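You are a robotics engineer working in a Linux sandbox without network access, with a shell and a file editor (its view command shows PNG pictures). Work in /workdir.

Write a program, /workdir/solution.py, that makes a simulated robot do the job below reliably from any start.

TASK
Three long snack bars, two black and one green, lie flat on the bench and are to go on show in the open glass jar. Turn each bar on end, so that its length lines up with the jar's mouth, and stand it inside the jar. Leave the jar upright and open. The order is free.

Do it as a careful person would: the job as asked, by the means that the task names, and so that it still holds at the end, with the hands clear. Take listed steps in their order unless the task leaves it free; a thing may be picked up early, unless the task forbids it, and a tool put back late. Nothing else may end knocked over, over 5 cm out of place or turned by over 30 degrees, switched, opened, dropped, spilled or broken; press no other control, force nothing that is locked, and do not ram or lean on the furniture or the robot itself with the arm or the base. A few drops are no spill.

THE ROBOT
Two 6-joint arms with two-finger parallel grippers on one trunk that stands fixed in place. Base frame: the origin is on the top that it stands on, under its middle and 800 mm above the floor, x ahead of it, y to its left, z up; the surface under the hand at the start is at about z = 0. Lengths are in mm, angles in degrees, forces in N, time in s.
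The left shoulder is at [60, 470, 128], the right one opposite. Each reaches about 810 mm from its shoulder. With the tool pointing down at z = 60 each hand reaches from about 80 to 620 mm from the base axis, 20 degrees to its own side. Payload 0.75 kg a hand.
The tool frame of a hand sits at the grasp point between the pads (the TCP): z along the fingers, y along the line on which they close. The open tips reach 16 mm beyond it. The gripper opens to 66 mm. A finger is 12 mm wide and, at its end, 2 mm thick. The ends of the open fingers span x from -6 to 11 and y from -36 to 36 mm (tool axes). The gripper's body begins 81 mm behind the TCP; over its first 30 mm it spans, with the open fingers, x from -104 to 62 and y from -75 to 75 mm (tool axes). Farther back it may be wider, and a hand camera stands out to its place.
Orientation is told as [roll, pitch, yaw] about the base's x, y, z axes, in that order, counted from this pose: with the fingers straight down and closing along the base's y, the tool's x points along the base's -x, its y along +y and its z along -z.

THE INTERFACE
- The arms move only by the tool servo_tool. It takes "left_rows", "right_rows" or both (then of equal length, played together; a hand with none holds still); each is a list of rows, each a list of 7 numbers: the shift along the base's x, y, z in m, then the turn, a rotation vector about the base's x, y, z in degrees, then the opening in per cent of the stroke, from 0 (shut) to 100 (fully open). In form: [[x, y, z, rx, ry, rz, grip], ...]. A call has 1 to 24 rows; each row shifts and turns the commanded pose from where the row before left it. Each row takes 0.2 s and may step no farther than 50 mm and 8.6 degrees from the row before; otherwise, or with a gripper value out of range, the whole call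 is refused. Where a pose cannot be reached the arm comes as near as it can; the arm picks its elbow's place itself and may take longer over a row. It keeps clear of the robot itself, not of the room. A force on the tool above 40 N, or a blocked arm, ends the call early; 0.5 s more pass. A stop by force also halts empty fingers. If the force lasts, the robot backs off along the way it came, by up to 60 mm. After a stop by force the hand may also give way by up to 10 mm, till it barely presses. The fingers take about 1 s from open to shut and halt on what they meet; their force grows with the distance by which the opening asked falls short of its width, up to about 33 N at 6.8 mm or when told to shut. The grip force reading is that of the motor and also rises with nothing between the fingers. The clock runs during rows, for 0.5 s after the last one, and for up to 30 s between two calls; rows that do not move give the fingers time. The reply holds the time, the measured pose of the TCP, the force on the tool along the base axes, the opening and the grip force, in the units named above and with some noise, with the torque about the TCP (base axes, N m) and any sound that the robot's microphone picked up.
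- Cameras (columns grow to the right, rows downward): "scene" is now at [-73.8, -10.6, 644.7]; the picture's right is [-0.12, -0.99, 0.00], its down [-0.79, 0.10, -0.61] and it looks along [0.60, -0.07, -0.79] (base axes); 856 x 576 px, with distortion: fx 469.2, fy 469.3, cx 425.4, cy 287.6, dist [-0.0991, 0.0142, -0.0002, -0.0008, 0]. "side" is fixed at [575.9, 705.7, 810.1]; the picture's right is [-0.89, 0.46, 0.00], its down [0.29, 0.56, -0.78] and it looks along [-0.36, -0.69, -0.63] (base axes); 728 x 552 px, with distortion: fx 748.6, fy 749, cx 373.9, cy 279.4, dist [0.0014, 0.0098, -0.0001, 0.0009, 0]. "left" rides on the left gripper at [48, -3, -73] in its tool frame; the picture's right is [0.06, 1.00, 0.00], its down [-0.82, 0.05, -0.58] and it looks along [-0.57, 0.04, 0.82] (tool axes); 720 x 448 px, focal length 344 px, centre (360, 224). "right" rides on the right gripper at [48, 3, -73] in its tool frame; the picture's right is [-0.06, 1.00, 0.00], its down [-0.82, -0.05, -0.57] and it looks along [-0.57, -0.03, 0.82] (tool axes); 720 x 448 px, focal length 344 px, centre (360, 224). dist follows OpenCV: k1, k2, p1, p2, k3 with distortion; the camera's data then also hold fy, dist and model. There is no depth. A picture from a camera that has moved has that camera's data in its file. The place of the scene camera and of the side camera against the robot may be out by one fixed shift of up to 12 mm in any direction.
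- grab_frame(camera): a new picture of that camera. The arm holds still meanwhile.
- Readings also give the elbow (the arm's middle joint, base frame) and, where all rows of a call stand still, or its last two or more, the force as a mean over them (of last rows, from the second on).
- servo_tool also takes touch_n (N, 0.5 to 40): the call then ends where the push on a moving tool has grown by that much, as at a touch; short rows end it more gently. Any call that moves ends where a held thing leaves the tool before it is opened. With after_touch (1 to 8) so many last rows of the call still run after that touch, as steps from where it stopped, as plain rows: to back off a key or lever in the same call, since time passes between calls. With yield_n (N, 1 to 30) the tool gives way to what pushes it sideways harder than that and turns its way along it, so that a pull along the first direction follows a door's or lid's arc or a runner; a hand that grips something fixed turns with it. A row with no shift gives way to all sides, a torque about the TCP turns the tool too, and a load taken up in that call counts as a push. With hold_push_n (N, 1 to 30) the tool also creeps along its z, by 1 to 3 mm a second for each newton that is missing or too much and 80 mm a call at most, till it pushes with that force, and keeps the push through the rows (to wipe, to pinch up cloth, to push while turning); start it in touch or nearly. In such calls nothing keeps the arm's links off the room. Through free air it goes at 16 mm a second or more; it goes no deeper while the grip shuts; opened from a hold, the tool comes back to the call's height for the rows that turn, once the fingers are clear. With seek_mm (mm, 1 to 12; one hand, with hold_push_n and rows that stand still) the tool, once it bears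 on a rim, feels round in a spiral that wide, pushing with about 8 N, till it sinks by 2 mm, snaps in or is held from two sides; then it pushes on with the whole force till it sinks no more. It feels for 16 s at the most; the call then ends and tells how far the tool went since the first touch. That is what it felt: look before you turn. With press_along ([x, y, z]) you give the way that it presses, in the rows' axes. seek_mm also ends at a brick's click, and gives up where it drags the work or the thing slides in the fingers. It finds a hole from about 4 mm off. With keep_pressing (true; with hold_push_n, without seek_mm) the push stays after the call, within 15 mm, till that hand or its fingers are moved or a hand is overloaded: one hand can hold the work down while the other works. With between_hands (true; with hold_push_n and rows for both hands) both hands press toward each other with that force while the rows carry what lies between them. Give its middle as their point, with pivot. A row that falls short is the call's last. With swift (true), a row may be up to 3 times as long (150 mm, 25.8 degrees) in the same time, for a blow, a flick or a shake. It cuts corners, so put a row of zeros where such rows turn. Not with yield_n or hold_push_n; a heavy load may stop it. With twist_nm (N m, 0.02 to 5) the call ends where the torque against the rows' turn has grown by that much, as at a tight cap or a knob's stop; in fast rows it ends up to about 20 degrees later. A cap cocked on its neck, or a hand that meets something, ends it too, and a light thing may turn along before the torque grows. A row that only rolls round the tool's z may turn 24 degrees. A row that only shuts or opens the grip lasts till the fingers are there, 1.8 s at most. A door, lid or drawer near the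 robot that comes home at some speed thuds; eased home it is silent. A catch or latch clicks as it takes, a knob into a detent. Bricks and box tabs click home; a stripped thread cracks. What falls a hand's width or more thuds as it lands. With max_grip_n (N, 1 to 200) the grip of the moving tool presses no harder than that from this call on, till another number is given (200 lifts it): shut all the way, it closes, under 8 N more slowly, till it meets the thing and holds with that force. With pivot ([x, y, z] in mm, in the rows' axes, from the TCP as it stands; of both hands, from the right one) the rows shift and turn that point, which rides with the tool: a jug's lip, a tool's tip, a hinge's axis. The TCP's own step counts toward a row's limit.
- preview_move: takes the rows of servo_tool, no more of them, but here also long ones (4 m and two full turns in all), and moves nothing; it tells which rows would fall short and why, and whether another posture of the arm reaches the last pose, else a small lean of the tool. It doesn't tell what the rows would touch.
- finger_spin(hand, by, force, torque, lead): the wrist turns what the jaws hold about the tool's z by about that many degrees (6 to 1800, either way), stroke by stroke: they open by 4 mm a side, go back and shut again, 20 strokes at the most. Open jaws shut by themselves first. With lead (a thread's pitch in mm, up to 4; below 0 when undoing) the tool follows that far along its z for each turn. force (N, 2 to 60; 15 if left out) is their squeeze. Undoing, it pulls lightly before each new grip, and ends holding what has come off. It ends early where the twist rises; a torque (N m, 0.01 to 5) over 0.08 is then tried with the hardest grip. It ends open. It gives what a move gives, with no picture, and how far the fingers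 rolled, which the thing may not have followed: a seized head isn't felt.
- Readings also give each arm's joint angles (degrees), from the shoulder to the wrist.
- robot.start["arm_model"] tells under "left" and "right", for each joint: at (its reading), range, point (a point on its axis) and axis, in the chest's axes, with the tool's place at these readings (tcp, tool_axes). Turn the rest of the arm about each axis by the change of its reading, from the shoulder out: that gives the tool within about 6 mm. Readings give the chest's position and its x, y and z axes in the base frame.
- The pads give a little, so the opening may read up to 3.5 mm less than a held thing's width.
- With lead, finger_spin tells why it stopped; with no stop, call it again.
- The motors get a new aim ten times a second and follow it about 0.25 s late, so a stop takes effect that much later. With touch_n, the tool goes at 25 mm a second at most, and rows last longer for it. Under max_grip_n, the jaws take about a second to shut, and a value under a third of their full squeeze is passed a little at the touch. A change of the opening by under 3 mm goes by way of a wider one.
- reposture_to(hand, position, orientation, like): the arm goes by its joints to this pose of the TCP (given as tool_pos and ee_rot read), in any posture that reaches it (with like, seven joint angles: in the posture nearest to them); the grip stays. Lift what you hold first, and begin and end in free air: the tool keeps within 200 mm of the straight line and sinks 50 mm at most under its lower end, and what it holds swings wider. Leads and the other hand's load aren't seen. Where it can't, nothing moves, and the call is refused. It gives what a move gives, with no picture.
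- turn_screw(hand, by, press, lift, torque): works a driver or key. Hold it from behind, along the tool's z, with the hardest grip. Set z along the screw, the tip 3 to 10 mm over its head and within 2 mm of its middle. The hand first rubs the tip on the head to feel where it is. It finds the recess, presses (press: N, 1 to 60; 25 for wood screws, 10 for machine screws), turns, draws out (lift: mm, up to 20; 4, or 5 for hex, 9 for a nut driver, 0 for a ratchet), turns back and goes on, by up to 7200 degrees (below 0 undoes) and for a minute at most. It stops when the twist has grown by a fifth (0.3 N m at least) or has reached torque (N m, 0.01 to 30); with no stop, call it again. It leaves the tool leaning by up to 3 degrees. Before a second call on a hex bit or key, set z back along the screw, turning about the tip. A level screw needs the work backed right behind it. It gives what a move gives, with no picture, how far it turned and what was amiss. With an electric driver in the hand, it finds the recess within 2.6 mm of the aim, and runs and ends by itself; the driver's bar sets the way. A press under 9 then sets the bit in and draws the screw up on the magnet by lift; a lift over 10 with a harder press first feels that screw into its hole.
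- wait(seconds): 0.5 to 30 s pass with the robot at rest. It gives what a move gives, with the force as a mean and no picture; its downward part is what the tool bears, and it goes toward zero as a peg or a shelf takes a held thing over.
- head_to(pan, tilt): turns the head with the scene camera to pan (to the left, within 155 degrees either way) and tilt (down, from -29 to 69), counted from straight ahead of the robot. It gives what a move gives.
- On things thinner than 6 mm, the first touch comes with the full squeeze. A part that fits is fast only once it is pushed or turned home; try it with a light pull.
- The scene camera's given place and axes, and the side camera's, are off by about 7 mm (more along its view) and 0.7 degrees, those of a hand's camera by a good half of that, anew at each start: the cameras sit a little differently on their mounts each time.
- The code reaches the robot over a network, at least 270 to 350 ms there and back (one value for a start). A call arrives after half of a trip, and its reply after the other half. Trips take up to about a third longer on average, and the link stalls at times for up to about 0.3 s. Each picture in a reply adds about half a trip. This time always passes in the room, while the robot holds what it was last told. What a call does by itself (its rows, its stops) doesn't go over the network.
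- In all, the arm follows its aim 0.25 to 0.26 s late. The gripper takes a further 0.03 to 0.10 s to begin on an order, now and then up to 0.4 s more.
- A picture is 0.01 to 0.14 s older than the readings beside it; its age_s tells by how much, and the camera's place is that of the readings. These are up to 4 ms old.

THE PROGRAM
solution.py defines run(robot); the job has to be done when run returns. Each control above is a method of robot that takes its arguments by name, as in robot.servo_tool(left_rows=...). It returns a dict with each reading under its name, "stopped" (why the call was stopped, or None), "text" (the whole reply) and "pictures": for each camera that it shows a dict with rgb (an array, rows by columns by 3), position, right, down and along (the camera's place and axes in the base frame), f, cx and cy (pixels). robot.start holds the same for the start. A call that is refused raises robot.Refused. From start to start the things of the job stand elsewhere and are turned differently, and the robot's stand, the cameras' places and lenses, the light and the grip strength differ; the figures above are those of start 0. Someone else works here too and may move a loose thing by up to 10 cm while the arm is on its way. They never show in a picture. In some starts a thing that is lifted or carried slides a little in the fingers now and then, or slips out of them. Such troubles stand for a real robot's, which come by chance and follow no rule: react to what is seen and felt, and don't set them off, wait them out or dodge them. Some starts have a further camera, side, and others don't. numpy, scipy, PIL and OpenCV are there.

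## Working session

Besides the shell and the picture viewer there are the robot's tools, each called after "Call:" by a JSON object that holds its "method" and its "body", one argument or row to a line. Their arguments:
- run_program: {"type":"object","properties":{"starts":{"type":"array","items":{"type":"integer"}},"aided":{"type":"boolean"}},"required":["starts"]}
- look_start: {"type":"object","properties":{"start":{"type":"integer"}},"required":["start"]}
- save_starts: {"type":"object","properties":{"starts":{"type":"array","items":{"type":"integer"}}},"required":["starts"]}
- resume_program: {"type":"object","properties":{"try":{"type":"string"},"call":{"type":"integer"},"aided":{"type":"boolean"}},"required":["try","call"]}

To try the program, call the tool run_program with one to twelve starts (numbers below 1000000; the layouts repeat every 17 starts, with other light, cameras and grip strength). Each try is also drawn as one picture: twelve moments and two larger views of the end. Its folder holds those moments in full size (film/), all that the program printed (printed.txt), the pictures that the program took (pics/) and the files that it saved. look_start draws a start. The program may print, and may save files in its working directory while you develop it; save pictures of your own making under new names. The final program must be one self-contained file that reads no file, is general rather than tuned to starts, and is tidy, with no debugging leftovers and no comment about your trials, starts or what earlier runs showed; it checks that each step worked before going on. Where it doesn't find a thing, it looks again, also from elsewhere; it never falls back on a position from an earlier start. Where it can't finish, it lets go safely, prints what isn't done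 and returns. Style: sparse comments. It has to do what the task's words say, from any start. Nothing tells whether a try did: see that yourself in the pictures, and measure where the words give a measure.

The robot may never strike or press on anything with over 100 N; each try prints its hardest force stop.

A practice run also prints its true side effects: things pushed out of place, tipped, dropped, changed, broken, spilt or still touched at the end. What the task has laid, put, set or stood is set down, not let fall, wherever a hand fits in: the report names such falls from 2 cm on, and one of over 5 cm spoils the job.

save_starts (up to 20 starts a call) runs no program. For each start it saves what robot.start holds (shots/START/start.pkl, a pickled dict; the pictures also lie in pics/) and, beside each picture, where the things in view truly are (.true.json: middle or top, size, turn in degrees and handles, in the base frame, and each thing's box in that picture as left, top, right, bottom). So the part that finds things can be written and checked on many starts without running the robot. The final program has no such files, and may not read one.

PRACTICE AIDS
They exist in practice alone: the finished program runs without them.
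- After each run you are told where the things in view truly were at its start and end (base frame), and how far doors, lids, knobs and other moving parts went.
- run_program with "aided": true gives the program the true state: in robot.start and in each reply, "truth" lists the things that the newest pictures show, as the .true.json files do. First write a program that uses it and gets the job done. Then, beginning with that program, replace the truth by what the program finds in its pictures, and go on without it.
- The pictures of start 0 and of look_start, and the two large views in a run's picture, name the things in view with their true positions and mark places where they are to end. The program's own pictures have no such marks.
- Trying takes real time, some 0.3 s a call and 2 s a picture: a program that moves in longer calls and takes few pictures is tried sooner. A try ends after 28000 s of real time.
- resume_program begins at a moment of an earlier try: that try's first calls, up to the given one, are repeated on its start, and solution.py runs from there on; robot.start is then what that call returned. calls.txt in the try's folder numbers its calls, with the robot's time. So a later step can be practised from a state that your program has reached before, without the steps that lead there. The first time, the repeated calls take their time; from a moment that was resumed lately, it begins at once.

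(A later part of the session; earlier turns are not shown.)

```bash
cd /workdir; sed -n 1,420p solution.py
```

```text
"""Stands three snack bars on end in a glass jar.

Each bar is pinched at one end with the hand leaning far back, which leaves it hanging upright once
the hand leans over the jar. A bar that can't be taken so is first laid or slid somewhere better.
Lengths are in mm, angles in degrees, places in the base frame unless said otherwise.
"""
import itertools
from collections import Counter, namedtuple

import cv2
import numpy as np
from scipy import ndimage, optimize
from scipy.sparse import csgraph
from scipy.spatial.transform import Rotation

WANTED = Counter(black=2, green=1)
OUTLINE = {'black': 0.85, 'green': 0.6}  # how well a bar's outline fits where all of it shows
BAR_HALF, BAR_WIDTH, BAR_MID = 62.5, 34.0, 10.0
PINCH_AT = 13 - BAR_HALF
JAR_OUT, JAR_IN, JAR_TOP, JAR_FLOOR = 50.0, 46.5, 164.0, 4.0
TIP = np.array([3.5, 0, 16.0])  # the hand's frame sits here in the tool frame, between the fingertips
STROKE = 66.0
SIGN = {'left': -1.0, 'right': 1.0}
EX, EY, UP = np.eye(3)

Bar = namedtuple('Bar', 'colour centre axes')


class Trouble(Exception):
    """A step did not go as planned."""


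def norm(v):
    return np.linalg.norm(v, axis=-1)


def unit(v):
    return v / np.maximum(norm(v), 1e-9)[..., None]


def turn(axis, deg):
    """Rotation matrices about axis 0, 1 or 2."""
    a = np.radians(deg)
    i, j = (axis + 1) % 3, (axis + 2) % 3
    m = np.zeros(np.shape(a) + (3, 3))
    m[..., axis, axis] = 1
    m[..., i, i] = m[..., j, j] = np.cos(a)
    m[..., j, i], m[..., i, j] = np.sin(a), -np.sin(a)
    return m


def heading(az):
    return turn(2, az)[..., 0]


def azimuth(v):
    return np.degrees(np.arctan2(v[..., 1], v[..., 0]))


def wrap(deg, period=360):
    return (deg + period / 2) % period - period / 2


def flat(p):
    return p * (1, 1, 0)


def rotvec(m):
    return Rotation.from_matrix(m).as_rotvec(degrees=True)


def place(points, origin, axes):
    """Points of a body frame in the base frame, for one pose or many."""
    return origin[..., None, :] + points @ np.swapaxes(axes, -1, -2)


def segment_distance(points, a, b):
    d = b - a
    t = np.clip(((points - a) * d).sum(-1) / (d * d).sum(-1), 0, 1)
    return norm(points - a - t[..., None] * d)


# ---------------------------------------------------------------- pictures

class View:
    """A picture, as log brightness and colour, with its camera."""

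    def __init__(self, picture, pos=None, axes=None):
        self.rgb = np.log(cv2.GaussianBlur(picture['rgb'].astype(np.float32), (0, 0), 0.7) + 8)
        overexposed = (picture['rgb'].max(2) > 253).mean() > 0.1
        self.dark = -(self.rgb.min(2) if overexposed else self.rgb.mean(2))
        self.tint = {'black': self.dark, 'green': self.rgb[..., 1] - self.rgb[..., 2]}
        self.pos = np.array(picture['position'], float) if pos is None else pos
        self.axes = np.array([picture[k] for k in ('right', 'down', 'along')]) if axes is None else axes
        self.focal = np.array([picture['f'], picture.get('fy', picture['f'])])
        self.centre = np.array([picture['cx'], picture['cy']]) - 0.5
        self.dist = picture.get('dist')

    def project(self, points):
        c = (points - self.pos) @ self.axes.T
        n = c[..., :2] / np.maximum(c[..., 2:], 1)
        if self.dist is not None:
            k1, k2, _, _, k3 = self.dist
            r2 = np.minimum((n * n).sum(-1, keepdims=True), 2.5)
            n = n * (1 + r2 * (k1 + r2 * (k2 + r2 * k3)))
        return n * self.focal + self.centre

    def cover(self, points, grow=0):
        """Mask of the convex hull of points."""
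        mask = np.zeros(self.dark.shape, np.uint8)
        hull = cv2.convexHull(np.clip(self.project(points), -5000, 5000).round().astype(np.int32))
        cv2.fillConvexPoly(mask, hull, 1)
        cv2.polylines(mask, [hull], True, 1, 1 + 2 * grow)
        return mask > 0

    def step(self, image, points, outward, reach=(1.2, 3.0)):
        """How much higher the image is inside an outline than outside; NaN where hidden."""
        at = self.project(points)
        d = unit(self.project(points + outward) - at)
        return sum(sample(image, at - r * d) - sample(image, at + r * d) for r in reach) / len(reach)


def sample(image, uv):
    grid = uv.astype(np.float32).reshape(-1, uv.shape[-2], 2)
    out = cv2.remap(image, grid, None, cv2.INTER_LINEAR, borderValue=(np.nan,) * 4)
    return out.reshape(uv.shape[:-1] + image.shape[2:])


def rate(step, full):
    """Mean of the steps along an outline, each counted as 1 at the most."""
    return np.nan_to_num(np.clip(step / full, -1, 1)).mean(-1)


def best_fit(score, start, span, tries=3000):
    """The parameters within start +- span that score highest, and their score."""
    start, span = np.asarray(start, float), np.asarray(span, float)
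    x = np.random.default_rng(0).uniform(-1, 1, (tries, len(start)))
    x[:tries // 2] *= 0.5
    first = np.concatenate([score(start + part * span) for part in np.array_split(x, tries // 1000)])
    found = optimize.differential_evolution(
        lambda p: -score(start + p.T * span), [(-1, 1)] * len(start), strategy='randtobest1bin',
        init=x[np.argsort(-first)[:80]], maxiter=50, tol=1e-4, recombination=0.9,
        seed=0, polish=False, vectorized=True, updating='deferred')
    return start + found.x * span, -found.fun


def disc(radius):
    return cv2.getStructuringElement(cv2.MORPH_ELLIPSE, (2 * int(radius) + 1,) * 2)


def mirrored(points):
    return np.concatenate([points, points * (1, -1, 1)])


def camera_mount(side):
    """Nominal place and axes of a hand's camera in the hand's frame."""
    s = SIGN[side]
    along = unit(np.array([-0.574, -0.0345 * s, 0.818]))
    down = unit(np.cross(along, [-0.06 * s, 0.998, 0]))
    return np.array([48, 3 * s, -73.4]) - TIP, np.array([np.cross(down, along), down, along])


def fit_mount(picture, side, opening):
    """Where the camera really sits on the hand, from the outline of the fingertips."""
    corners = np.array([[13.5, 0, -25], [5.2, 0, 0], [-5, 0, 0], [-11, 1.8, -16]]) + opening / 2 * EY
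    normals = [(1, 0, 0.3), (0, -1, 0.3), (-1, -1, 0)]
    points = mirrored(np.concatenate([np.linspace(a, b, 12)[1:-1] for a, b in zip(corners, corners[1:])]))
    outward = mirrored(np.repeat(normals, 10, 0))
    view = View(picture, *camera_mount(side))
    shift, score = best_fit(lambda x: rate(view.step(view.dark, points - x[:, None], outward), 1.2),
                            np.zeros(3), [11, 10, 13], 6000)
    return view.pos + shift, score


def fit_scene_camera(view):
    """The shift and yaw that make the arms' base plates fall on their outline in the picture."""
    corners = np.array([[-25, 412, 0], [18, 368, 0], [103, 368, 0], [162, 428, 5], [162, 490, 5]], float)
    points = mirrored(np.concatenate([np.linspace(a, b, 10)[1:-1] for a, b in zip(corners, corners[1:])]))
    outward = mirrored(np.repeat(np.cross(np.diff(corners, axis=0), UP), 8, 0)) / 50

    def score(x):
        seen = place(points - view.pos - x[:, None, :3], view.pos, turn(2, -x[:, 3]))
        return rate(view.step(view.dark, seen, outward), 1.2)
    return best_fit(score, np.zeros(4), [35, 35, 30, 2], 8000)


# ---------------------------------------------------------------- bars

def bar_looks(r, g, b):
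    """How much a log colour, less that of the background, is like each kind of bar."""
    return {'black': np.clip(-(r + g + b) / 1.5 - 0.4, 0, 1) * (r - b < 0.25) * (g - b < 0.25),
            'green': np.clip((g - b) / 0.2 - 0.3, 0, 1) * (r - g < 0.02) * (r - g > -0.1 - 0.3 * (g - b))}


def bar_sides(along):
    """Points on a lying bar's long edges and their outward directions, in its own frame."""
    half = np.interp(np.abs(along), [34, 44], [15.5, BAR_WIDTH / 2])
    return mirrored(np.stack([along, half, 0 * along], 1)), mirrored(np.tile(EY, (len(along), 1)))


def bar_ends(ends, inner):
    points = np.concatenate([np.linspace([61.3 * end, inner, 0], [61.3 * end, 16, 0], 5) for end in ends])
    return mirrored(points), mirrored(np.sign(points) * EX)


def belly_sides():
    """Like bar_sides, for a bar that has come to rest on its narrow side."""
    along = np.linspace(-40, 40, 17)
    points = np.stack([along, np.interp(np.abs(along), [30, 44], [10.4, 4]), 0 * along], 1)
    return mirrored(points), mirrored(np.tile(EY, (len(along), 1)))


# Outlines, as parts with their weights.
FROM_ABOVE = [(0.7, bar_sides(np.linspace(-59, 59, 16))), (0.3, bar_ends([-1, 1], 3))]
FROM_BEHIND = [(0.45, bar_sides(np.linspace(-40, 25, 10))), (0.45, bar_sides(np.linspace(-61.5, -44, 10))),
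               (0.1, bar_ends([-1], 10))]
ON_EDGE = [(1.0, belly_sides())]


def fit_bar(view, bar, span, parts, tries):
    """A bar's pose and how well it fits; span is for the shifts along and turns about its own x, y and z."""
    end_on = parts is FROM_BEHIND
    pivot = -BAR_HALF * EX * end_on

    def pose(x):
        axes = bar.axes @ turn(2, x[..., 5]) @ turn(1, x[..., 4]) @ turn(0, x[..., 3])
        return bar.centre + (pivot + x[..., :3]) @ bar.axes.T - axes @ pivot, axes

    def score(x):
        centre, axes = pose(x)

        def step(points, outward):
            return view.step(view.tint[bar.colour], place(points, centre, axes), place(outward, 0 * centre, axes))
        total = sum(weight * rate(step(*part), 0.6 if end_on else 0.8) for weight, part in parts)
        if end_on:
            # Beyond the end, the long edges must have stopped.
            points, outward = bar_sides(np.linspace(-64, -70, 4))
            total -= 0.3 * rate(np.max([np.abs(step(points + k * outward, outward)) for k in (0, 1.5, 3)], 0), 0.6)
        return total
    x, quality = best_fit(score, np.zeros(6), span, tries)
    return Bar(bar.colour, *pose(x)), quality / OUTLINE[bar.colour]


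def fit_droop(view, centre, axes):
    """By what angle a pinched bar's far end has swung from its place, from its outline seen end on."""
    background = np.array([[-32, y, z] for y in range(-8, 9, 2) for z in range(20, 30, 2)])
    background = np.median(sample(view.rgb, view.project(place(background, centre, axes))), 0)
    unlike = np.minimum(norm(view.rgb - background), 0.35)
    near_flanks = mirrored(np.linspace([-32, 16.3, 1], [-32, 11.7, 8], 8)), mirrored(np.tile([0, 0.84, 0.55], (8, 1)))
    far_back = np.linspace([32, -7, BAR_MID], [32, 7, BAR_MID], 8), np.tile(UP, (8, 1))

    def score(x):
        turned = axes @ turn(2, x[:, 5]) @ turn(1, x[:, 4]) @ turn(0, x[:, 3])
        middle = centre + (PINCH_AT * EX + x[:, :3]) @ axes.T - turned @ (PINCH_AT * EX)
        return sum(rate(view.step(unlike, place(points, middle, turned), place(outward, 0 * middle, turned)), 0.35)
                   for points, outward in (near_flanks, far_back)) / 2
    x, quality = best_fit(score, np.zeros(6), [0, 2, 6, 8, 10, 8], 6000)
    return np.clip(-x[4], -4, 7) if quality > 0.5 else 0


# ---------------------------------------------------------------- jar

def ring(n):
    return heading(np.arange(n) * 360 / n)


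def jar_points(jar):
    return np.concatenate([jar + JAR_OUT * ring(24) + z * UP for z in (0, JAR_TOP)])


def glass(step, full=0.03):
    """Like rate, for the faint edges of glass: strong edges belong to other things."""
    return rate(np.where(np.abs(step) < 0.25, step, 0), full)


def jar_silhouette(view, base):
    """How well the jar's silhouette fits at each of these places."""
    away = flat(base - view.pos)
    axes = turn(2, azimuth(away))
    edge = 90 + np.degrees(np.arcsin(np.clip(JAR_OUT / norm(away).mean(), 0, 0.3)))
    far, near = heading(np.linspace(-edge, edge, 14)), heading(np.linspace(edge, 360 - edge, 14))
    sides = mirrored(np.tile(heading(edge), (12, 1)))
    heights = np.r_[[JAR_TOP] * 14, [0] * 14, np.tile(np.linspace(8, JAR_TOP - 8, 12), 2)]
    outward = np.concatenate([far, near, sides])
    points = place(JAR_OUT * outward + heights[:, None] * UP, base, axes)
    return glass(view.step(view.dark, points, place(outward, 0 * base, axes), (1.2, 2.2)), 0.05)


def find_jar(view):
    """The place on the bench where the jar's silhouette fits best, and how well."""
    ys = np.arange(-480, 481, 3.0)
    rows = [np.stack([x + 0 * ys, ys, 0 * ys], 1) for x in np.arange(60, 600, 3.0)]
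    scores = np.concatenate([jar_silhouette(view, row) for row in rows])
    return best_fit(lambda x: jar_silhouette(view, x), np.concatenate(rows)[scores.argmax()], [6, 6, 0], 1000)


def fit_rim(view, mouth, axes, span):
    """The middle of the jar's mouth in a picture from above it, and how well the rim fits."""
    outward = ring(60) @ axes.T

    def edge(x, radius, reach, full=0.03):
        return glass(view.step(view.dark, x[:, None] + radius * outward, outward, reach), full)

    def rough(x):
        # A thin dark line with nothing outside it, and the wall's inner edge.
        outside = np.maximum(edge(x, JAR_OUT + 3.3, (1.2, 2.5)), -0.1)
        return (0.65 * edge(x, JAR_OUT - 0.3, (1.2, 2.5)) - 0.25 * edge(x, JAR_OUT - 1.5, (1.2,))
                - 0.6 * outside + 0.35 * edge(x, JAR_IN, (1.2,)))

    def fine(x):
        return 0.7 * edge(x, JAR_OUT - 0.3, (1.0,), 0.05) + 0.3 * edge(x, JAR_IN, (1.0,), 0.05)
    mouth, quality = best_fit(rough, mouth, [span, span, 0.85 * span], 1400 * span)
    return best_fit(fine, mouth, [3, 3, 5], 2000)[0], quality


def fit_lean(view, mouth):
    """How far the jar seems to lean, which is the arm's own error, and how well its floor fits."""
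    def lean(x):
        return turn(0, x[..., 0]) @ turn(1, x[..., 1])

    def score(x):
        points = place(JAR_IN * ring(60) - (JAR_TOP - JAR_FLOOR) * UP, mouth, lean(x))
        return glass(-view.step(view.dark, points, ring(60)), 0.05)
    x, quality = best_fit(score, [0, 0], [9, 9])
    return lean(x), quality


def contents(view, mouth, axes):
    """The share of the jar's mouth that shows each colour, from above it."""
    inner = view.cover(place(0.9 * JAR_IN * ring(24), mouth, axes))
    r, g, b = (view.rgb[inner] - np.median(view.rgb[inner], 0)).T
    return {colour: (look > 0.5).mean() for colour, look in bar_looks(r, g, b).items()}


# ---------------------------------------------------------------- the bench from above

CELL, CORNER = 2.0, np.array([-120.0, -760.0, 0])
GRID = CORNER + CELL * np.stack([*np.indices((420, 760)), np.zeros((420, 760))], -1)


def grown(mask, mm):
    return ndimage.distance_transform_edt(~mask) * CELL <= mm if mask.any() else mask


def opened(mask, mm):
    return grown(~grown(~mask, mm), mm)


def cell_of(points):
    cell = np.clip(((points - CORNER) / CELL)[..., :2].round().astype(int), 0, np.array(GRID.shape[:2]) - 1)
    return cell[..., 0], cell[..., 1]


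def from_above(view, image, z=0):
    return sample(image.astype(np.float32), view.project(GRID + z * UP))


def even_cells(view, glassy=False):
    """Cells without an edge; in glassy parts of the picture only strong edges count."""
    slope = np.hypot(*np.gradient(cv2.GaussianBlur(view.rgb, (0, 0), 1.2), axis=(0, 1))).max(2)
    return from_above(view, slope - 0.05 * glassy) < 0.022


def open_bench(even):
    """The largest smooth stretch in front of the robot."""
    labels = ndimage.label(~grown(~even, 16))[0]
    middle = labels[(np.abs(GRID[..., 0] - 300) < 220) & (np.abs(GRID[..., 1]) < 330) & (labels > 0)]
    if not middle.size:
        raise Trouble('the bench is not in view')
    return labels == np.bincount(middle).argmax()


def off_bench_colour(view, bench, z=0):
    """Log colour of each cell, less that of the bench around it."""
    def blur(a):
        small = cv2.resize(a.astype(np.float32), None, fx=0.25, fy=0.25, interpolation=cv2.INTER_AREA)
        return cv2.resize(cv2.GaussianBlur(small, (0, 0), 12), bench.shape[::-1])
    top = from_above(view, view.rgb, z)
    weight = np.repeat(bench[..., None], 3, -1) & np.isfinite(top)
    local = (blur(np.where(weight, top, 0)) + 1e-3 * np.nanmean(top[bench], 0)) / (blur(weight) + 1e-3)
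    return np.nan_to_num(top - local)


def own_parts():
    """The arms' bases and the foot of the head's post, as convex footprints with heights."""
    parts = [(52 * ring(16), 12), (42 * ring(16), 45)]
    for y in (-470, 470):
        box = [[-135, y - 52, 0], [0, y - 52, 0], [0, y + 52, 0], [-135, y + 52, 0]]
        parts += [((60, y, 0) + 111 * heading(np.arange(22.5, 360, 45)), 8),
                  ((60, y, 0) + 66 * ring(16), 100), (np.array(box, float), 80)]
    return parts


def own_mask(view, grow):
    return np.any([view.cover(np.concatenate([foot, foot + z * UP]), grow) for foot, z in own_parts()], 0)


def bar_points(bar):
    corners = np.array(list(itertools.product((-1, 1), repeat=3))) * (BAR_HALF, BAR_WIDTH / 2, BAR_MID)
    return place(corners, bar.centre, bar.axes)


def bar_distance(points, bar):
    beyond = np.abs((points - bar.centre) @ bar.axes) - (BAR_HALF, BAR_WIDTH / 2, BAR_MID)
    return norm(np.maximum(beyond, 0)) + np.minimum(beyond.max(-1), 0)


def bar_kernels():
    x, y = CELL * (np.indices((85, 85)) - 42)
    for az in range(0, 180, 6):
        u = heading(az)
        along, across = np.abs(x * u[0] + y * u[1]), np.abs(y * u[0] - x * u[1])
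        inside = (along < 60) & (across < 15)
        sides = (along < 60) & (across > 21) & (across < 29)
        ends = (along > 67) & (along < 77) & (across < 17)
        yield az, (inside / inside.sum() - 0.6 * sides / sides.sum() - 0.4 * ends / ends.sum()).astype(np.float32)


def find_bars(view, hidden):
    """All that looks like a bar lying on the bench, as (rating, bar), the best first."""
```

```bash
cd /workdir; sed -n 420,830p solution.py
```

```text
    """All that looks like a bar lying on the bench, as (rating, bar), the best first."""
    bench = open_bench(even_cells(view))
    looks = bar_looks(*off_bench_colour(view, bench, BAR_MID).transpose(2, 0, 1))
    own = ~(from_above(view, own_mask(view, 2) | hidden, BAR_MID) < 0.5)
    near_bench = grown(bench, 30)
    found = []
    for colour, look in looks.items():
        look = np.where(own, 0, look).astype(np.float32)
        angles, match = zip(*[(az, cv2.filter2D(look, -1, kernel)) for az, kernel in bar_kernels()])
        which, match = np.argmax(match, 0), np.max(match, 0)
        match[(GRID[..., 0] < -70) | (GRID[..., 0] > 640) | ~grown(bench, 110)] = 0
        for _ in range(6):
            cell = np.unravel_index(match.argmax(), match.shape)
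            if match[cell] < 0.4:
                break
            guess = Bar(colour, GRID[cell] + BAR_MID * UP, turn(2, angles[which[cell]]))
            bar, outline = fit_bar(view, guess, [6, 6, 0, 0, 0, 6], FROM_ABOVE, 1000)
            gap = bar_distance(GRID + BAR_MID * UP, bar)
            around = near_bench[(gap > 8) & (gap < 20)].mean()
            found.append(((match[cell] + outline + around) / 3, bar))
            match[gap < 14] = 0
    return sorted(found, key=lambda f: -f[0])


def height_map(view, jar, bars, filled):
    """How high the other things may stand on each cell, given what they hide from the camera."""
    glassy = view.cover(jar_points(jar), 3)
    known = np.any([own_mask(view, 5), glassy & filled] + [view.cover(bar_points(b), 6) for b in bars], 0)
    even = even_cells(view, glassy)
    bench = open_bench(even)
    cleared = from_above(view, known) > 0.5
    bare = ndimage.binary_dilation(bench | cleared & grown(bench, 60), np.ones((3, 3)), 12, even | cleared)
    taken = opened(~grown(bare, 2), 5)

    def hides(mask, z):
        shadow = flat(view.pos) + (GRID - flat(view.pos)) * view.pos[2] / (view.pos[2] - z)
        return sample(mask.astype(np.float32), ((shadow - CORNER) / CELL)[..., 1::-1])

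    # A tub's white wall hardly shows against the bench, but the coloured lid above it does.
    lids = hides(opened((np.ptp(off_bench_colour(view, bench), axis=2) > 0.3) & ~cleared, 25), 65) > 0.5
    heights = 75.0 * (lids & grown(taken, 20))
    limit = np.where(grown(lids, 60), 75, 120)
    limit[(GRID[..., 0] > 510) | (np.abs(GRID[..., 1]) > 640)] = 450
    standing = np.ones(heights.shape, bool)
    for z in np.r_[0:125:5, 125:450:25]:
        standing &= ~(hides(taken, z) < 0.5) & (z < limit)
        heights[standing] = np.maximum(heights[standing], z + (5 if z < 125 else 25))
    heights[GRID[..., 0] < -70] = 0
    for foot, z in own_parts():
        corners = ((foot - CORNER) / CELL)[:, 1::-1].astype(np.int32)
        heights = np.maximum(heights, z * cv2.fillConvexPoly(np.zeros(heights.shape, np.uint8), corners, 1))
    return heights


# ---------------------------------------------------------------- arms and free space

DOWN = np.diag([-1.0, 1.0, -1.0])
FLANGE = np.array([[0, 0, 1.0], [0, 1, 0], [-1, 0, 0]])
WRIST_TO_TIP = TIP + 200 * UP
LOW = np.array([-125, -70, 27, -167, 16, -167.0])
HIGH = np.array([125, 65, 170, 167, 119, 167.0])
HOME = np.array([0, -18, 86, 0, 112, 0.0])

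Poses = namedtuple('Poses', 'pos axes')


def shoulder(side):
    return np.array([60, -470 * SIGN[side], 128.0])


def forward(side, q):
    """The hand's place and axes, the elbow and the wrist for these joint angles."""
    s = SIGN[side]
    upper = turn(2, s * q[..., 0]) @ turn(1, q[..., 1])
    fore = upper @ turn(1, q[..., 2] - 90)
    elbow = shoulder(side) + upper @ (60, 0, 300)
    wrist = elbow + 300 * fore[..., 0]
    axes = fore @ turn(0, s * q[..., 3]) @ turn(1, q[..., 4]) @ turn(0, s * q[..., 5]) @ FLANGE
    return wrist + axes @ WRIST_TO_TIP, axes, elbow, wrist


def inverse(side, pos, axes):
    """Joint angles with the wrist bent down; out of reach they lie outside LOW and HIGH."""
    s, upper, kink = SIGN[side], np.hypot(60, 300), np.arctan2(60, 300)
    wrist = pos - axes @ WRIST_TO_TIP - shoulder(side)
    bend = np.arccos(np.clip((norm(wrist) ** 2 - upper ** 2 - 300 ** 2) / (600 * upper), -1, 1))
    lift = (np.arctan2(norm(flat(wrist)), wrist[..., 2]) - kink
            - np.arctan2(300 * np.sin(bend), upper + 300 * np.cos(bend)))
    fore = turn(2, azimuth(wrist)) @ turn(1, np.degrees(lift + bend + kink) - 90)
    m = np.swapaxes(fore, -1, -2) @ axes @ FLANGE.T
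    return np.degrees(np.stack([
        s * np.radians(azimuth(wrist)), lift, bend + kink, s * np.arctan2(m[..., 1, 0], -m[..., 2, 0]),
        np.arccos(np.clip(m[..., 0, 0], -1, 1)), s * np.arctan2(m[..., 0, 1], m[..., 0, 2])], -1))


def slack(q):
    return np.minimum(q - LOW, HIGH - q).min(-1)


def hand_axes(tilt, roll=0, lean=0):
    """Fingers down, then tilted to point ahead along x, closing along y."""
    return turn(0, lean) @ turn(1, -tilt) @ DOWN @ turn(2, roll)


def placed(poses, origin, axes):
    return Poses(place(poses.pos, origin, axes), axes[..., None, :, :] @ poses.axes)


def hand_spheres(opening, load):
    """Rows of x, y, z and radius in the hand's frame; load is the pose there of a held bar."""
    rows = []
    for depth in (3, 12, 24, 40, 58, 78):
        r = min(1.5 + 0.24 * depth, 17)
        rows += [(a * (5 + 0.33 * depth - r), b * (opening / 2 + r), -depth, r) for a in (-1, 1) for b in (-1, 1)]
    rows += [(x, y, -112, 22) for x in (-14, 10) for y in (-56, -19, 19, 56)]
    rows += [(42, -8, -102, 18), (42, 8, -102, 18), (-82, 0, -122, 27), (-50, 0, -130, 27), (-55, 0, -160, 27)]
    rows += [(0, 0, z, 40) for z in (-150, -185, -216)]
    if load is not None:
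        rows += [(*(load.pos + load.axes @ (x, y, 0)), 10) for x in np.linspace(-53, 53, 6) for y in (-8, 8)]
    return np.array(rows)


def arm_spheres(side, q, hand):
    pos, axes, elbow, wrist = forward(side, q)
    t = np.linspace(0, 1, 8)[:, None]
    links = [a[..., None, :] + t * (b - a)[..., None, :] for a, b in ((wrist, elbow), (elbow, shoulder(side)))]
    centres = np.concatenate([place(hand[:, :3], pos, axes), links[0][..., 1:, :], links[1][..., :5, :]], -2)
    return centres, np.r_[hand[:, 3], [38] * 12], elbow, wrist


class Room:
    """What the arms have to keep clear of."""
    LEVELS = np.array([10, 25, 50, 75, 100, 125, 170, 450])

    def __init__(self, heights, jar=None, bars=()):
        self.jar, self.bars = jar, list(bars)
        below = np.r_[0, self.LEVELS[:-1]]
        layers = [cv2.distanceTransform((heights <= z).astype(np.uint8), cv2.DIST_L2, 5) for z in below]
        self.gaps = CELL * np.minimum(np.stack(layers, -1), 500)

    def distance(self, points, without=()):
        x, z = points[..., 0], points[..., 2]
        found = [np.hypot(self.gaps[cell_of(points)], np.maximum(z[..., None] - self.LEVELS, 0)).min(-1),
                 np.hypot(np.maximum(525 - x, 0), np.maximum(270 - z, 0)),  # shelf and scale display
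                 segment_distance(points, np.zeros(3), np.array([-110, 0, 620])) - 30]  # the head's post
        if self.jar is not None and not any(self.jar is thing for thing in without):
            found.append(np.hypot(np.maximum(norm(flat(points - self.jar)) - JAR_OUT, 0), np.maximum(z - JAR_TOP, 0)))
        found += [bar_distance(points, bar) for bar in self.bars if not any(bar is thing for thing in without)]
        return np.min(found, 0)

    def clearance(self, side, q, opening=STROKE, load=None, without=(), bench=False):
        """The least gap round an arm, with the other one at home."""
        hand = hand_spheres(opening, load)
        centres, radii, elbow, wrist = arm_spheres(side, q, hand)
        other = forward('left' if side == 'right' else 'right', HOME)
        gaps = np.minimum(self.distance(centres, without), segment_distance(centres, other[0], other[3]) - 115)
        gaps = np.minimum(gaps, segment_distance(centres, other[2], other[3]) - 60)
        if bench:
            gaps = np.minimum(gaps, centres[..., 2])
        outer = np.flatnonzero(hand[:, 2] > -140)
        elbow, wrist = elbow[..., None, :], wrist[..., None, :]
        own = np.minimum(segment_distance(centres[..., outer, :], shoulder(side), elbow) - 45,
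                         segment_distance(centres[..., outer, :], elbow, (wrist * 3 + elbow) / 4) - 15)
        foot = segment_distance(centres[..., outer, :], flat(shoulder(side)), shoulder(side) - 40 * UP) - 108
        return np.minimum((gaps - radii).min(-1), np.minimum(3 * (own - radii[outer]), foot - radii[outer]).min(-1))

    def margin(self, side, poses, need, **options):
        """For runs of poses: how much room is to spare, in mm of gap or degrees of joint travel."""
        q = inverse(side, *poses)
        margin = np.array(slack(q).min(-1))
        margin[np.abs(np.diff(q, axis=-2)).max((-1, -2), initial=0) > 90] = -1
        ok = margin > 0
        if ok.any():
            margin[ok] = np.minimum(margin[ok], (self.clearance(side, q[ok], **options) - need).min(-1))
        return margin

    def route(self, side, start, goal, **options):
        """Joint waypoints of a short free way."""
        def gaps(q):
            return self.clearance(side, q, bench=True, **options)
        ends = gaps(np.array([start, goal]))
        weights = np.array([1, 1, 1, 0.4, 0.6, 0.25])

        def free(q):
            off = [norm((q - end) * weights) for end in (start, goal)]
            need = np.minimum(wish, np.minimum(ends[0] - 1 + 0.5 * off[0], ends[1] - 1 + 0.5 * off[1]))
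            return gaps(q) >= need
        rng = np.random.default_rng(0)
        for wish, spread in ((50, 12), (35, 22), (20, 35)):
            nodes = start + rng.random((300, 1)) * (goal - start) + rng.normal(0, spread, (300, 6))
            nodes = np.clip(nodes, LOW, HIGH)
            nodes = np.concatenate([[start, goal], nodes[free(nodes)][:80]])
            cost = norm((nodes[:, None] - nodes) * weights) + 6
            for _ in range(250):
                before = csgraph.dijkstra(cost, indices=1, return_predecessors=True)[1]
                if before[0] < 0:
                    break
                way = [0]
                while way[-1] != 1:
                    way.append(before[way[-1]])
                blocked = [(a, b) for a, b in zip(way, way[1:])
                           if not free(np.linspace(nodes[a], nodes[b], int(cost[a, b] / 1.5))).all()]
                if not blocked:
                    return nodes[way]
                for a, b in blocked:
                    cost[a, b] = cost[b, a] = 0
        raise Trouble(f'no free way for the {side} arm')


# ---------------------------------------------------------------- grasps, in the frame of the bar or jar

class Grasp:
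    """The hand's poses on its way to a lying bar: high, looking, above and gripping; shut, it touches its back."""

    def __init__(self, along, tilt, lean=0, opening=STROKE, end_on=False):
        axes = hand_axes(tilt, 0, lean)
        height = 1 + 5 * np.sin(np.radians(abs(tilt))) + opening / 2 * np.sin(np.radians(abs(lean)))
        grip = np.array([along, 0, (8 if end_on else height) + (-BAR_MID if opening else BAR_MID)])
        above = grip + (22 if end_on else 38) * turn(0, lean) @ UP
        if end_on:
            look = np.array([-BAR_HALF - 28, 0, 45])
        else:
            look = -axes @ (camera_mount('left')[0] * (1, 0, 1) + 185 * turn(1, -27) @ UP)
        high = look + 80 * (UP if end_on else -axes @ UP)
        self.poses = Poses(np.array([high, look, above, grip]), np.array([axes] * 4))
        self.load = Poses(-grip @ axes, axes.T)
        self.along, self.tilt, self.opening, self.end_on = along, tilt, opening, end_on
        self.cost = abs(along) / 12 + abs(tilt + 5) / 8 + abs(lean) / 2 + (STROKE - opening) / 4

    def level(self):
        """The same hold without a lean, as the bar sits once it is lifted."""
        return Grasp(self.along, self.tilt, 0, 56, self.end_on)

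    def through(self, points, centre, axes):
        return placed(Poses(np.array(points), np.array([self.poses.axes[0]] * len(points))), centre, axes)

    def margin_down(self, room, side, centre, axes, bar):
        high, look, above, grip = self.poses.pos
        to_look = self.through([high, (high + look) / 2, look], centre, axes)
        to_grip = self.through([(look + above) / 2, above, grip], centre, axes)
        return np.minimum(room.margin(side, to_look, np.array([16, 16, 14]), without=[bar]),
                          room.margin(side, to_grip, np.array([6, 4, 3]), opening=self.opening, without=[bar]))

    def margin_up(self, room, side, centre, axes, bar):
        way = self.through(self.poses.pos[3] + np.outer([0, 50, 110], UP), centre, axes)
        if not self.opening:
            return room.margin(side, way, 5, opening=0, without=[bar])
        return room.margin(side, way, np.array([-99, -99, 8]), opening=BAR_WIDTH, load=self.load, without=[bar])

    def margin(self, *where):
        return np.minimum(self.margin_down(*where), self.margin_up(*where))


PINCH = Grasp(PINCH_AT, 54, end_on=True)
LIFTS = [Grasp(along, tilt, lean, opening) for along, tilt, lean, opening in itertools.product(
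    (0, -22, 22, -42, 42), (-5, -25, 15, 32, -40), (0, -15, 15), (STROKE, 52)) if not lean or abs(along) < 30]
DRAGS = [Grasp(along, tilt, lean, 0) for along, tilt, lean in itertools.product(
    (0, -24, 24), (-5, -30, 20, 40), (0, -15, 15, -28, 28))]

# Per bar: the fingertips' offset along the stack, their height over the mouth and the hand's tilt.
SLOTS = [[(6, 135, 36), (18, 50, 33), (26, 5, 30), (34, -40, 29)],
         [(-10, 135, 36), (-8, 70, 35), (8, 10, 30), (17, -27, 29)],
         [(-22, 135, 36), (-22, 60, 35), (-12, 15, 30), (-3, -17, 27)]]
STEEP = (0, 6, 12, 18)
AZIMUTHS = np.arange(0, 360, 10.0)


def way_in(count, extra, droop=0):
    """The hand's poses from looking at the jar to letting go; extra tilt helps at long reach."""
    rows = np.array(SLOTS[count], float)
    rows += np.outer([1, 0.4, 0, 0], [-110 * np.radians(extra), 0, extra])
    rows += np.outer(np.maximum(droop, [0, 0, droop, droop]), [0, 1.2 * (droop > 0), 1])
    look = (-235 * np.tan(np.radians(14 + extra)), 150, 34 + extra)
    rows = np.vstack([look, rows])
    return Poses(rows[:, :1] * EX + rows[:, 1:2] * UP, hand_axes(rows[:, 2], 180))


def way_in_margin(room, side, az, count, extra):
    poses = placed(way_in(count, extra), room.jar + JAR_TOP * UP, turn(2, az))
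    return room.margin(side, poses, 20, opening=BAR_WIDTH, without=[room.jar])


def overview():
    """The hand's pose for a look at the bench round the origin."""
    axes = hand_axes(-15)
    return Poses(-(camera_mount('left')[0] * (1, 0, 1) + 340 * turn(1, -22) @ UP)[None] @ axes.T, axes[None])


def staging_spots():
    x, y, az = np.meshgrid(np.arange(130, 471, 40.0), np.arange(-400, 401, 40.0), np.arange(0, 360, 15.0))
    return np.stack([x, y, BAR_MID + 0 * x], -1).reshape(-1, 3), turn(2, az.ravel())


def flipped(bar):
    return bar.axes @ turn(2, np.array([0, 180]))


# ---------------------------------------------------------------- moving

class Arm:
    """One arm, moved and read in the frame between its fingertips."""

    def __init__(self, robot, side):
        self.robot, self.side = robot, side
        self.mount, self.mount_quality = camera_mount(side)[0], 0.55
        self.lean, self.lean_quality = np.eye(3), 0.4  # how the jar seems to lean when this arm is over it
        self.grasp = self.bar = None
        self.read(robot.start)
        self.opening = min(self.width, STROKE)

    def read(self, reply):
        self.axes = Rotation.from_euler('xyz', reply[f'{self.side}_ee_rot'], degrees=True).as_matrix() @ DOWN
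        self.pos = reply[f'{self.side}_tool_pos'] + self.axes @ TIP
        self.joints = np.delete(reply[f'{self.side}_joint angles'], 2)
        self.width = reply[f'{self.side}_gripper_width']
        if self.grasp and not self.holds(self.grasp):
            self.grasp = None

    def holds(self, grasp):
        return self.opening == 0 and (BAR_WIDTH - 6 if grasp.end_on else BAR_MID) < self.width < BAR_WIDTH + 6

    def check_hold(self):
        if not self.grasp:
            raise Trouble(f'the {self.bar.colour} bar has slipped out')

    def send(self, steps, **options):
        rows = [[*map(float, step), 100 * self.opening / STROKE] for step in steps]
        for i in range(0, len(rows), 24):
            reply = self.robot.servo_tool(**{f'{self.side}_rows': rows[i:i + 24]}, **options)
            self.read(reply)
            if reply['stopped']:
                if 'touch_n' in options:
                    return
                raise Trouble(f"the {self.side} arm stopped: {reply['stopped']}")

    def follow(self, pos, axes, step, **options):
        """Goes from the measured pose through closely spaced poses, step mm a row at the most."""
        tcp = pos - axes @ TIP
        turns = norm(rotvec(axes[1:] @ np.swapaxes(axes[:-1], 1, 2)))
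        done = np.r_[0, np.cumsum(np.maximum(norm(np.diff(tcp, axis=0)) / step, turns / min(step / 3, 6.5)))]
        marks = np.searchsorted(done, np.linspace(0, done[-1], int(done[-1]) + 2)[1:-1])
        tcp = np.vstack([self.pos - self.axes @ TIP, tcp[marks], tcp[-1]])
        axes = np.concatenate([[self.axes], axes[marks], axes[-1:]])
        self.send(np.hstack([np.diff(tcp, axis=0) / 1000, rotvec(axes[1:] @ np.swapaxes(axes[:-1], 1, 2))]), **options)

    def go(self, pos, axes=None, step=25, **options):
        t = np.linspace(0, 1, 400)[:, None]
        spin = np.zeros(3) if axes is None else rotvec(axes @ self.axes.T)
        self.follow(self.pos + t * (pos - self.pos),
                    Rotation.from_rotvec(t * spin, degrees=True).as_matrix() @ self.axes, step, **options)

    def settle(self, pos, axes, within, step=12):
        """Goes to a pose and takes up what the soft joints leave over."""
        for _ in range(4):
            self.go(pos, axes, step)
            if norm(pos - self.pos) < within and norm(rotvec(axes @ self.axes.T)) < 2.5:
                return
        if norm(pos - self.pos) > within + 6:
            raise Trouble(f'the {self.side} arm does not get where it should')

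    def touch_down(self, pos, axes, beyond):
        """Sinks to a pose and a little farther, unless it meets something first."""
        self.go(pos + 28 * UP, axes, 8)
        self.go(pos - beyond * UP, axes, 2, touch_n=6)
        if self.pos[2] > pos[2] + 4:  # friction in the joints can pass for a light touch
            self.go(pos - beyond * UP, axes, 2, touch_n=15)

    def travel(self, room, goal):
        load = self.grasp and self.grasp.load
        way = room.route(self.side, self.joints, goal, opening=self.width, load=load)
        q = np.concatenate([np.linspace(a, b, 400) for a, b in zip(way, way[1:])])
        self.follow(*forward(self.side, q)[:2], 36)

    def grip(self, opening):
        self.opening = opening
        self.send([np.zeros(6)], max_grip_n=18)

    def look(self):
        picture = self.robot.grab_frame(camera=self.side)['pictures'][self.side]
        if self.width > 60:
            mount, quality = fit_mount(picture, self.side, self.width)
            if quality > self.mount_quality:
                self.mount, self.mount_quality = mount, quality
        return View(picture, self.pos + self.axes @ self.mount, camera_mount(self.side)[1] @ self.axes.T)

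    def sight_jar(self, view, mouth, span):
        """Where the hand's camera has the jar's mouth."""
        mouth, quality = fit_rim(view, mouth, self.lean, span)
        if quality < 0.3:
            raise Trouble('the jar is not where it was')
        lean, quality = fit_lean(view, mouth)
        if quality > self.lean_quality:
            self.lean, self.lean_quality = lean, quality
        return mouth

    def aim(self, way, i, mouth):
        """Where the mouth will seem to be from pose i of a way into the jar, and that pose."""
        pos, hand = placed(way, mouth, self.lean)
        # The lean is mostly an error of the wrist, which turns the view but not the path.
        drift = 0.65 * (np.eye(3) - self.lean) @ (pos[i] - self.pos)
        return mouth + drift, pos[i] + drift, hand[i]

    def fingers_in(self, view):
        """Mask of the fingers in a picture of this hand's camera."""
        finger = np.array([[x * (6 + 0.4 * depth), self.width / 2 + y * (2 + 0.6 * depth), -depth]
                           for x in (-1, 1) for y in (0, 1) for depth in (0, 65)])
        return np.any([view.cover(place(finger * (1, s, 1), self.pos, self.axes), 8) for s in (-1, 1)], 0)


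# ---------------------------------------------------------------- the job
```

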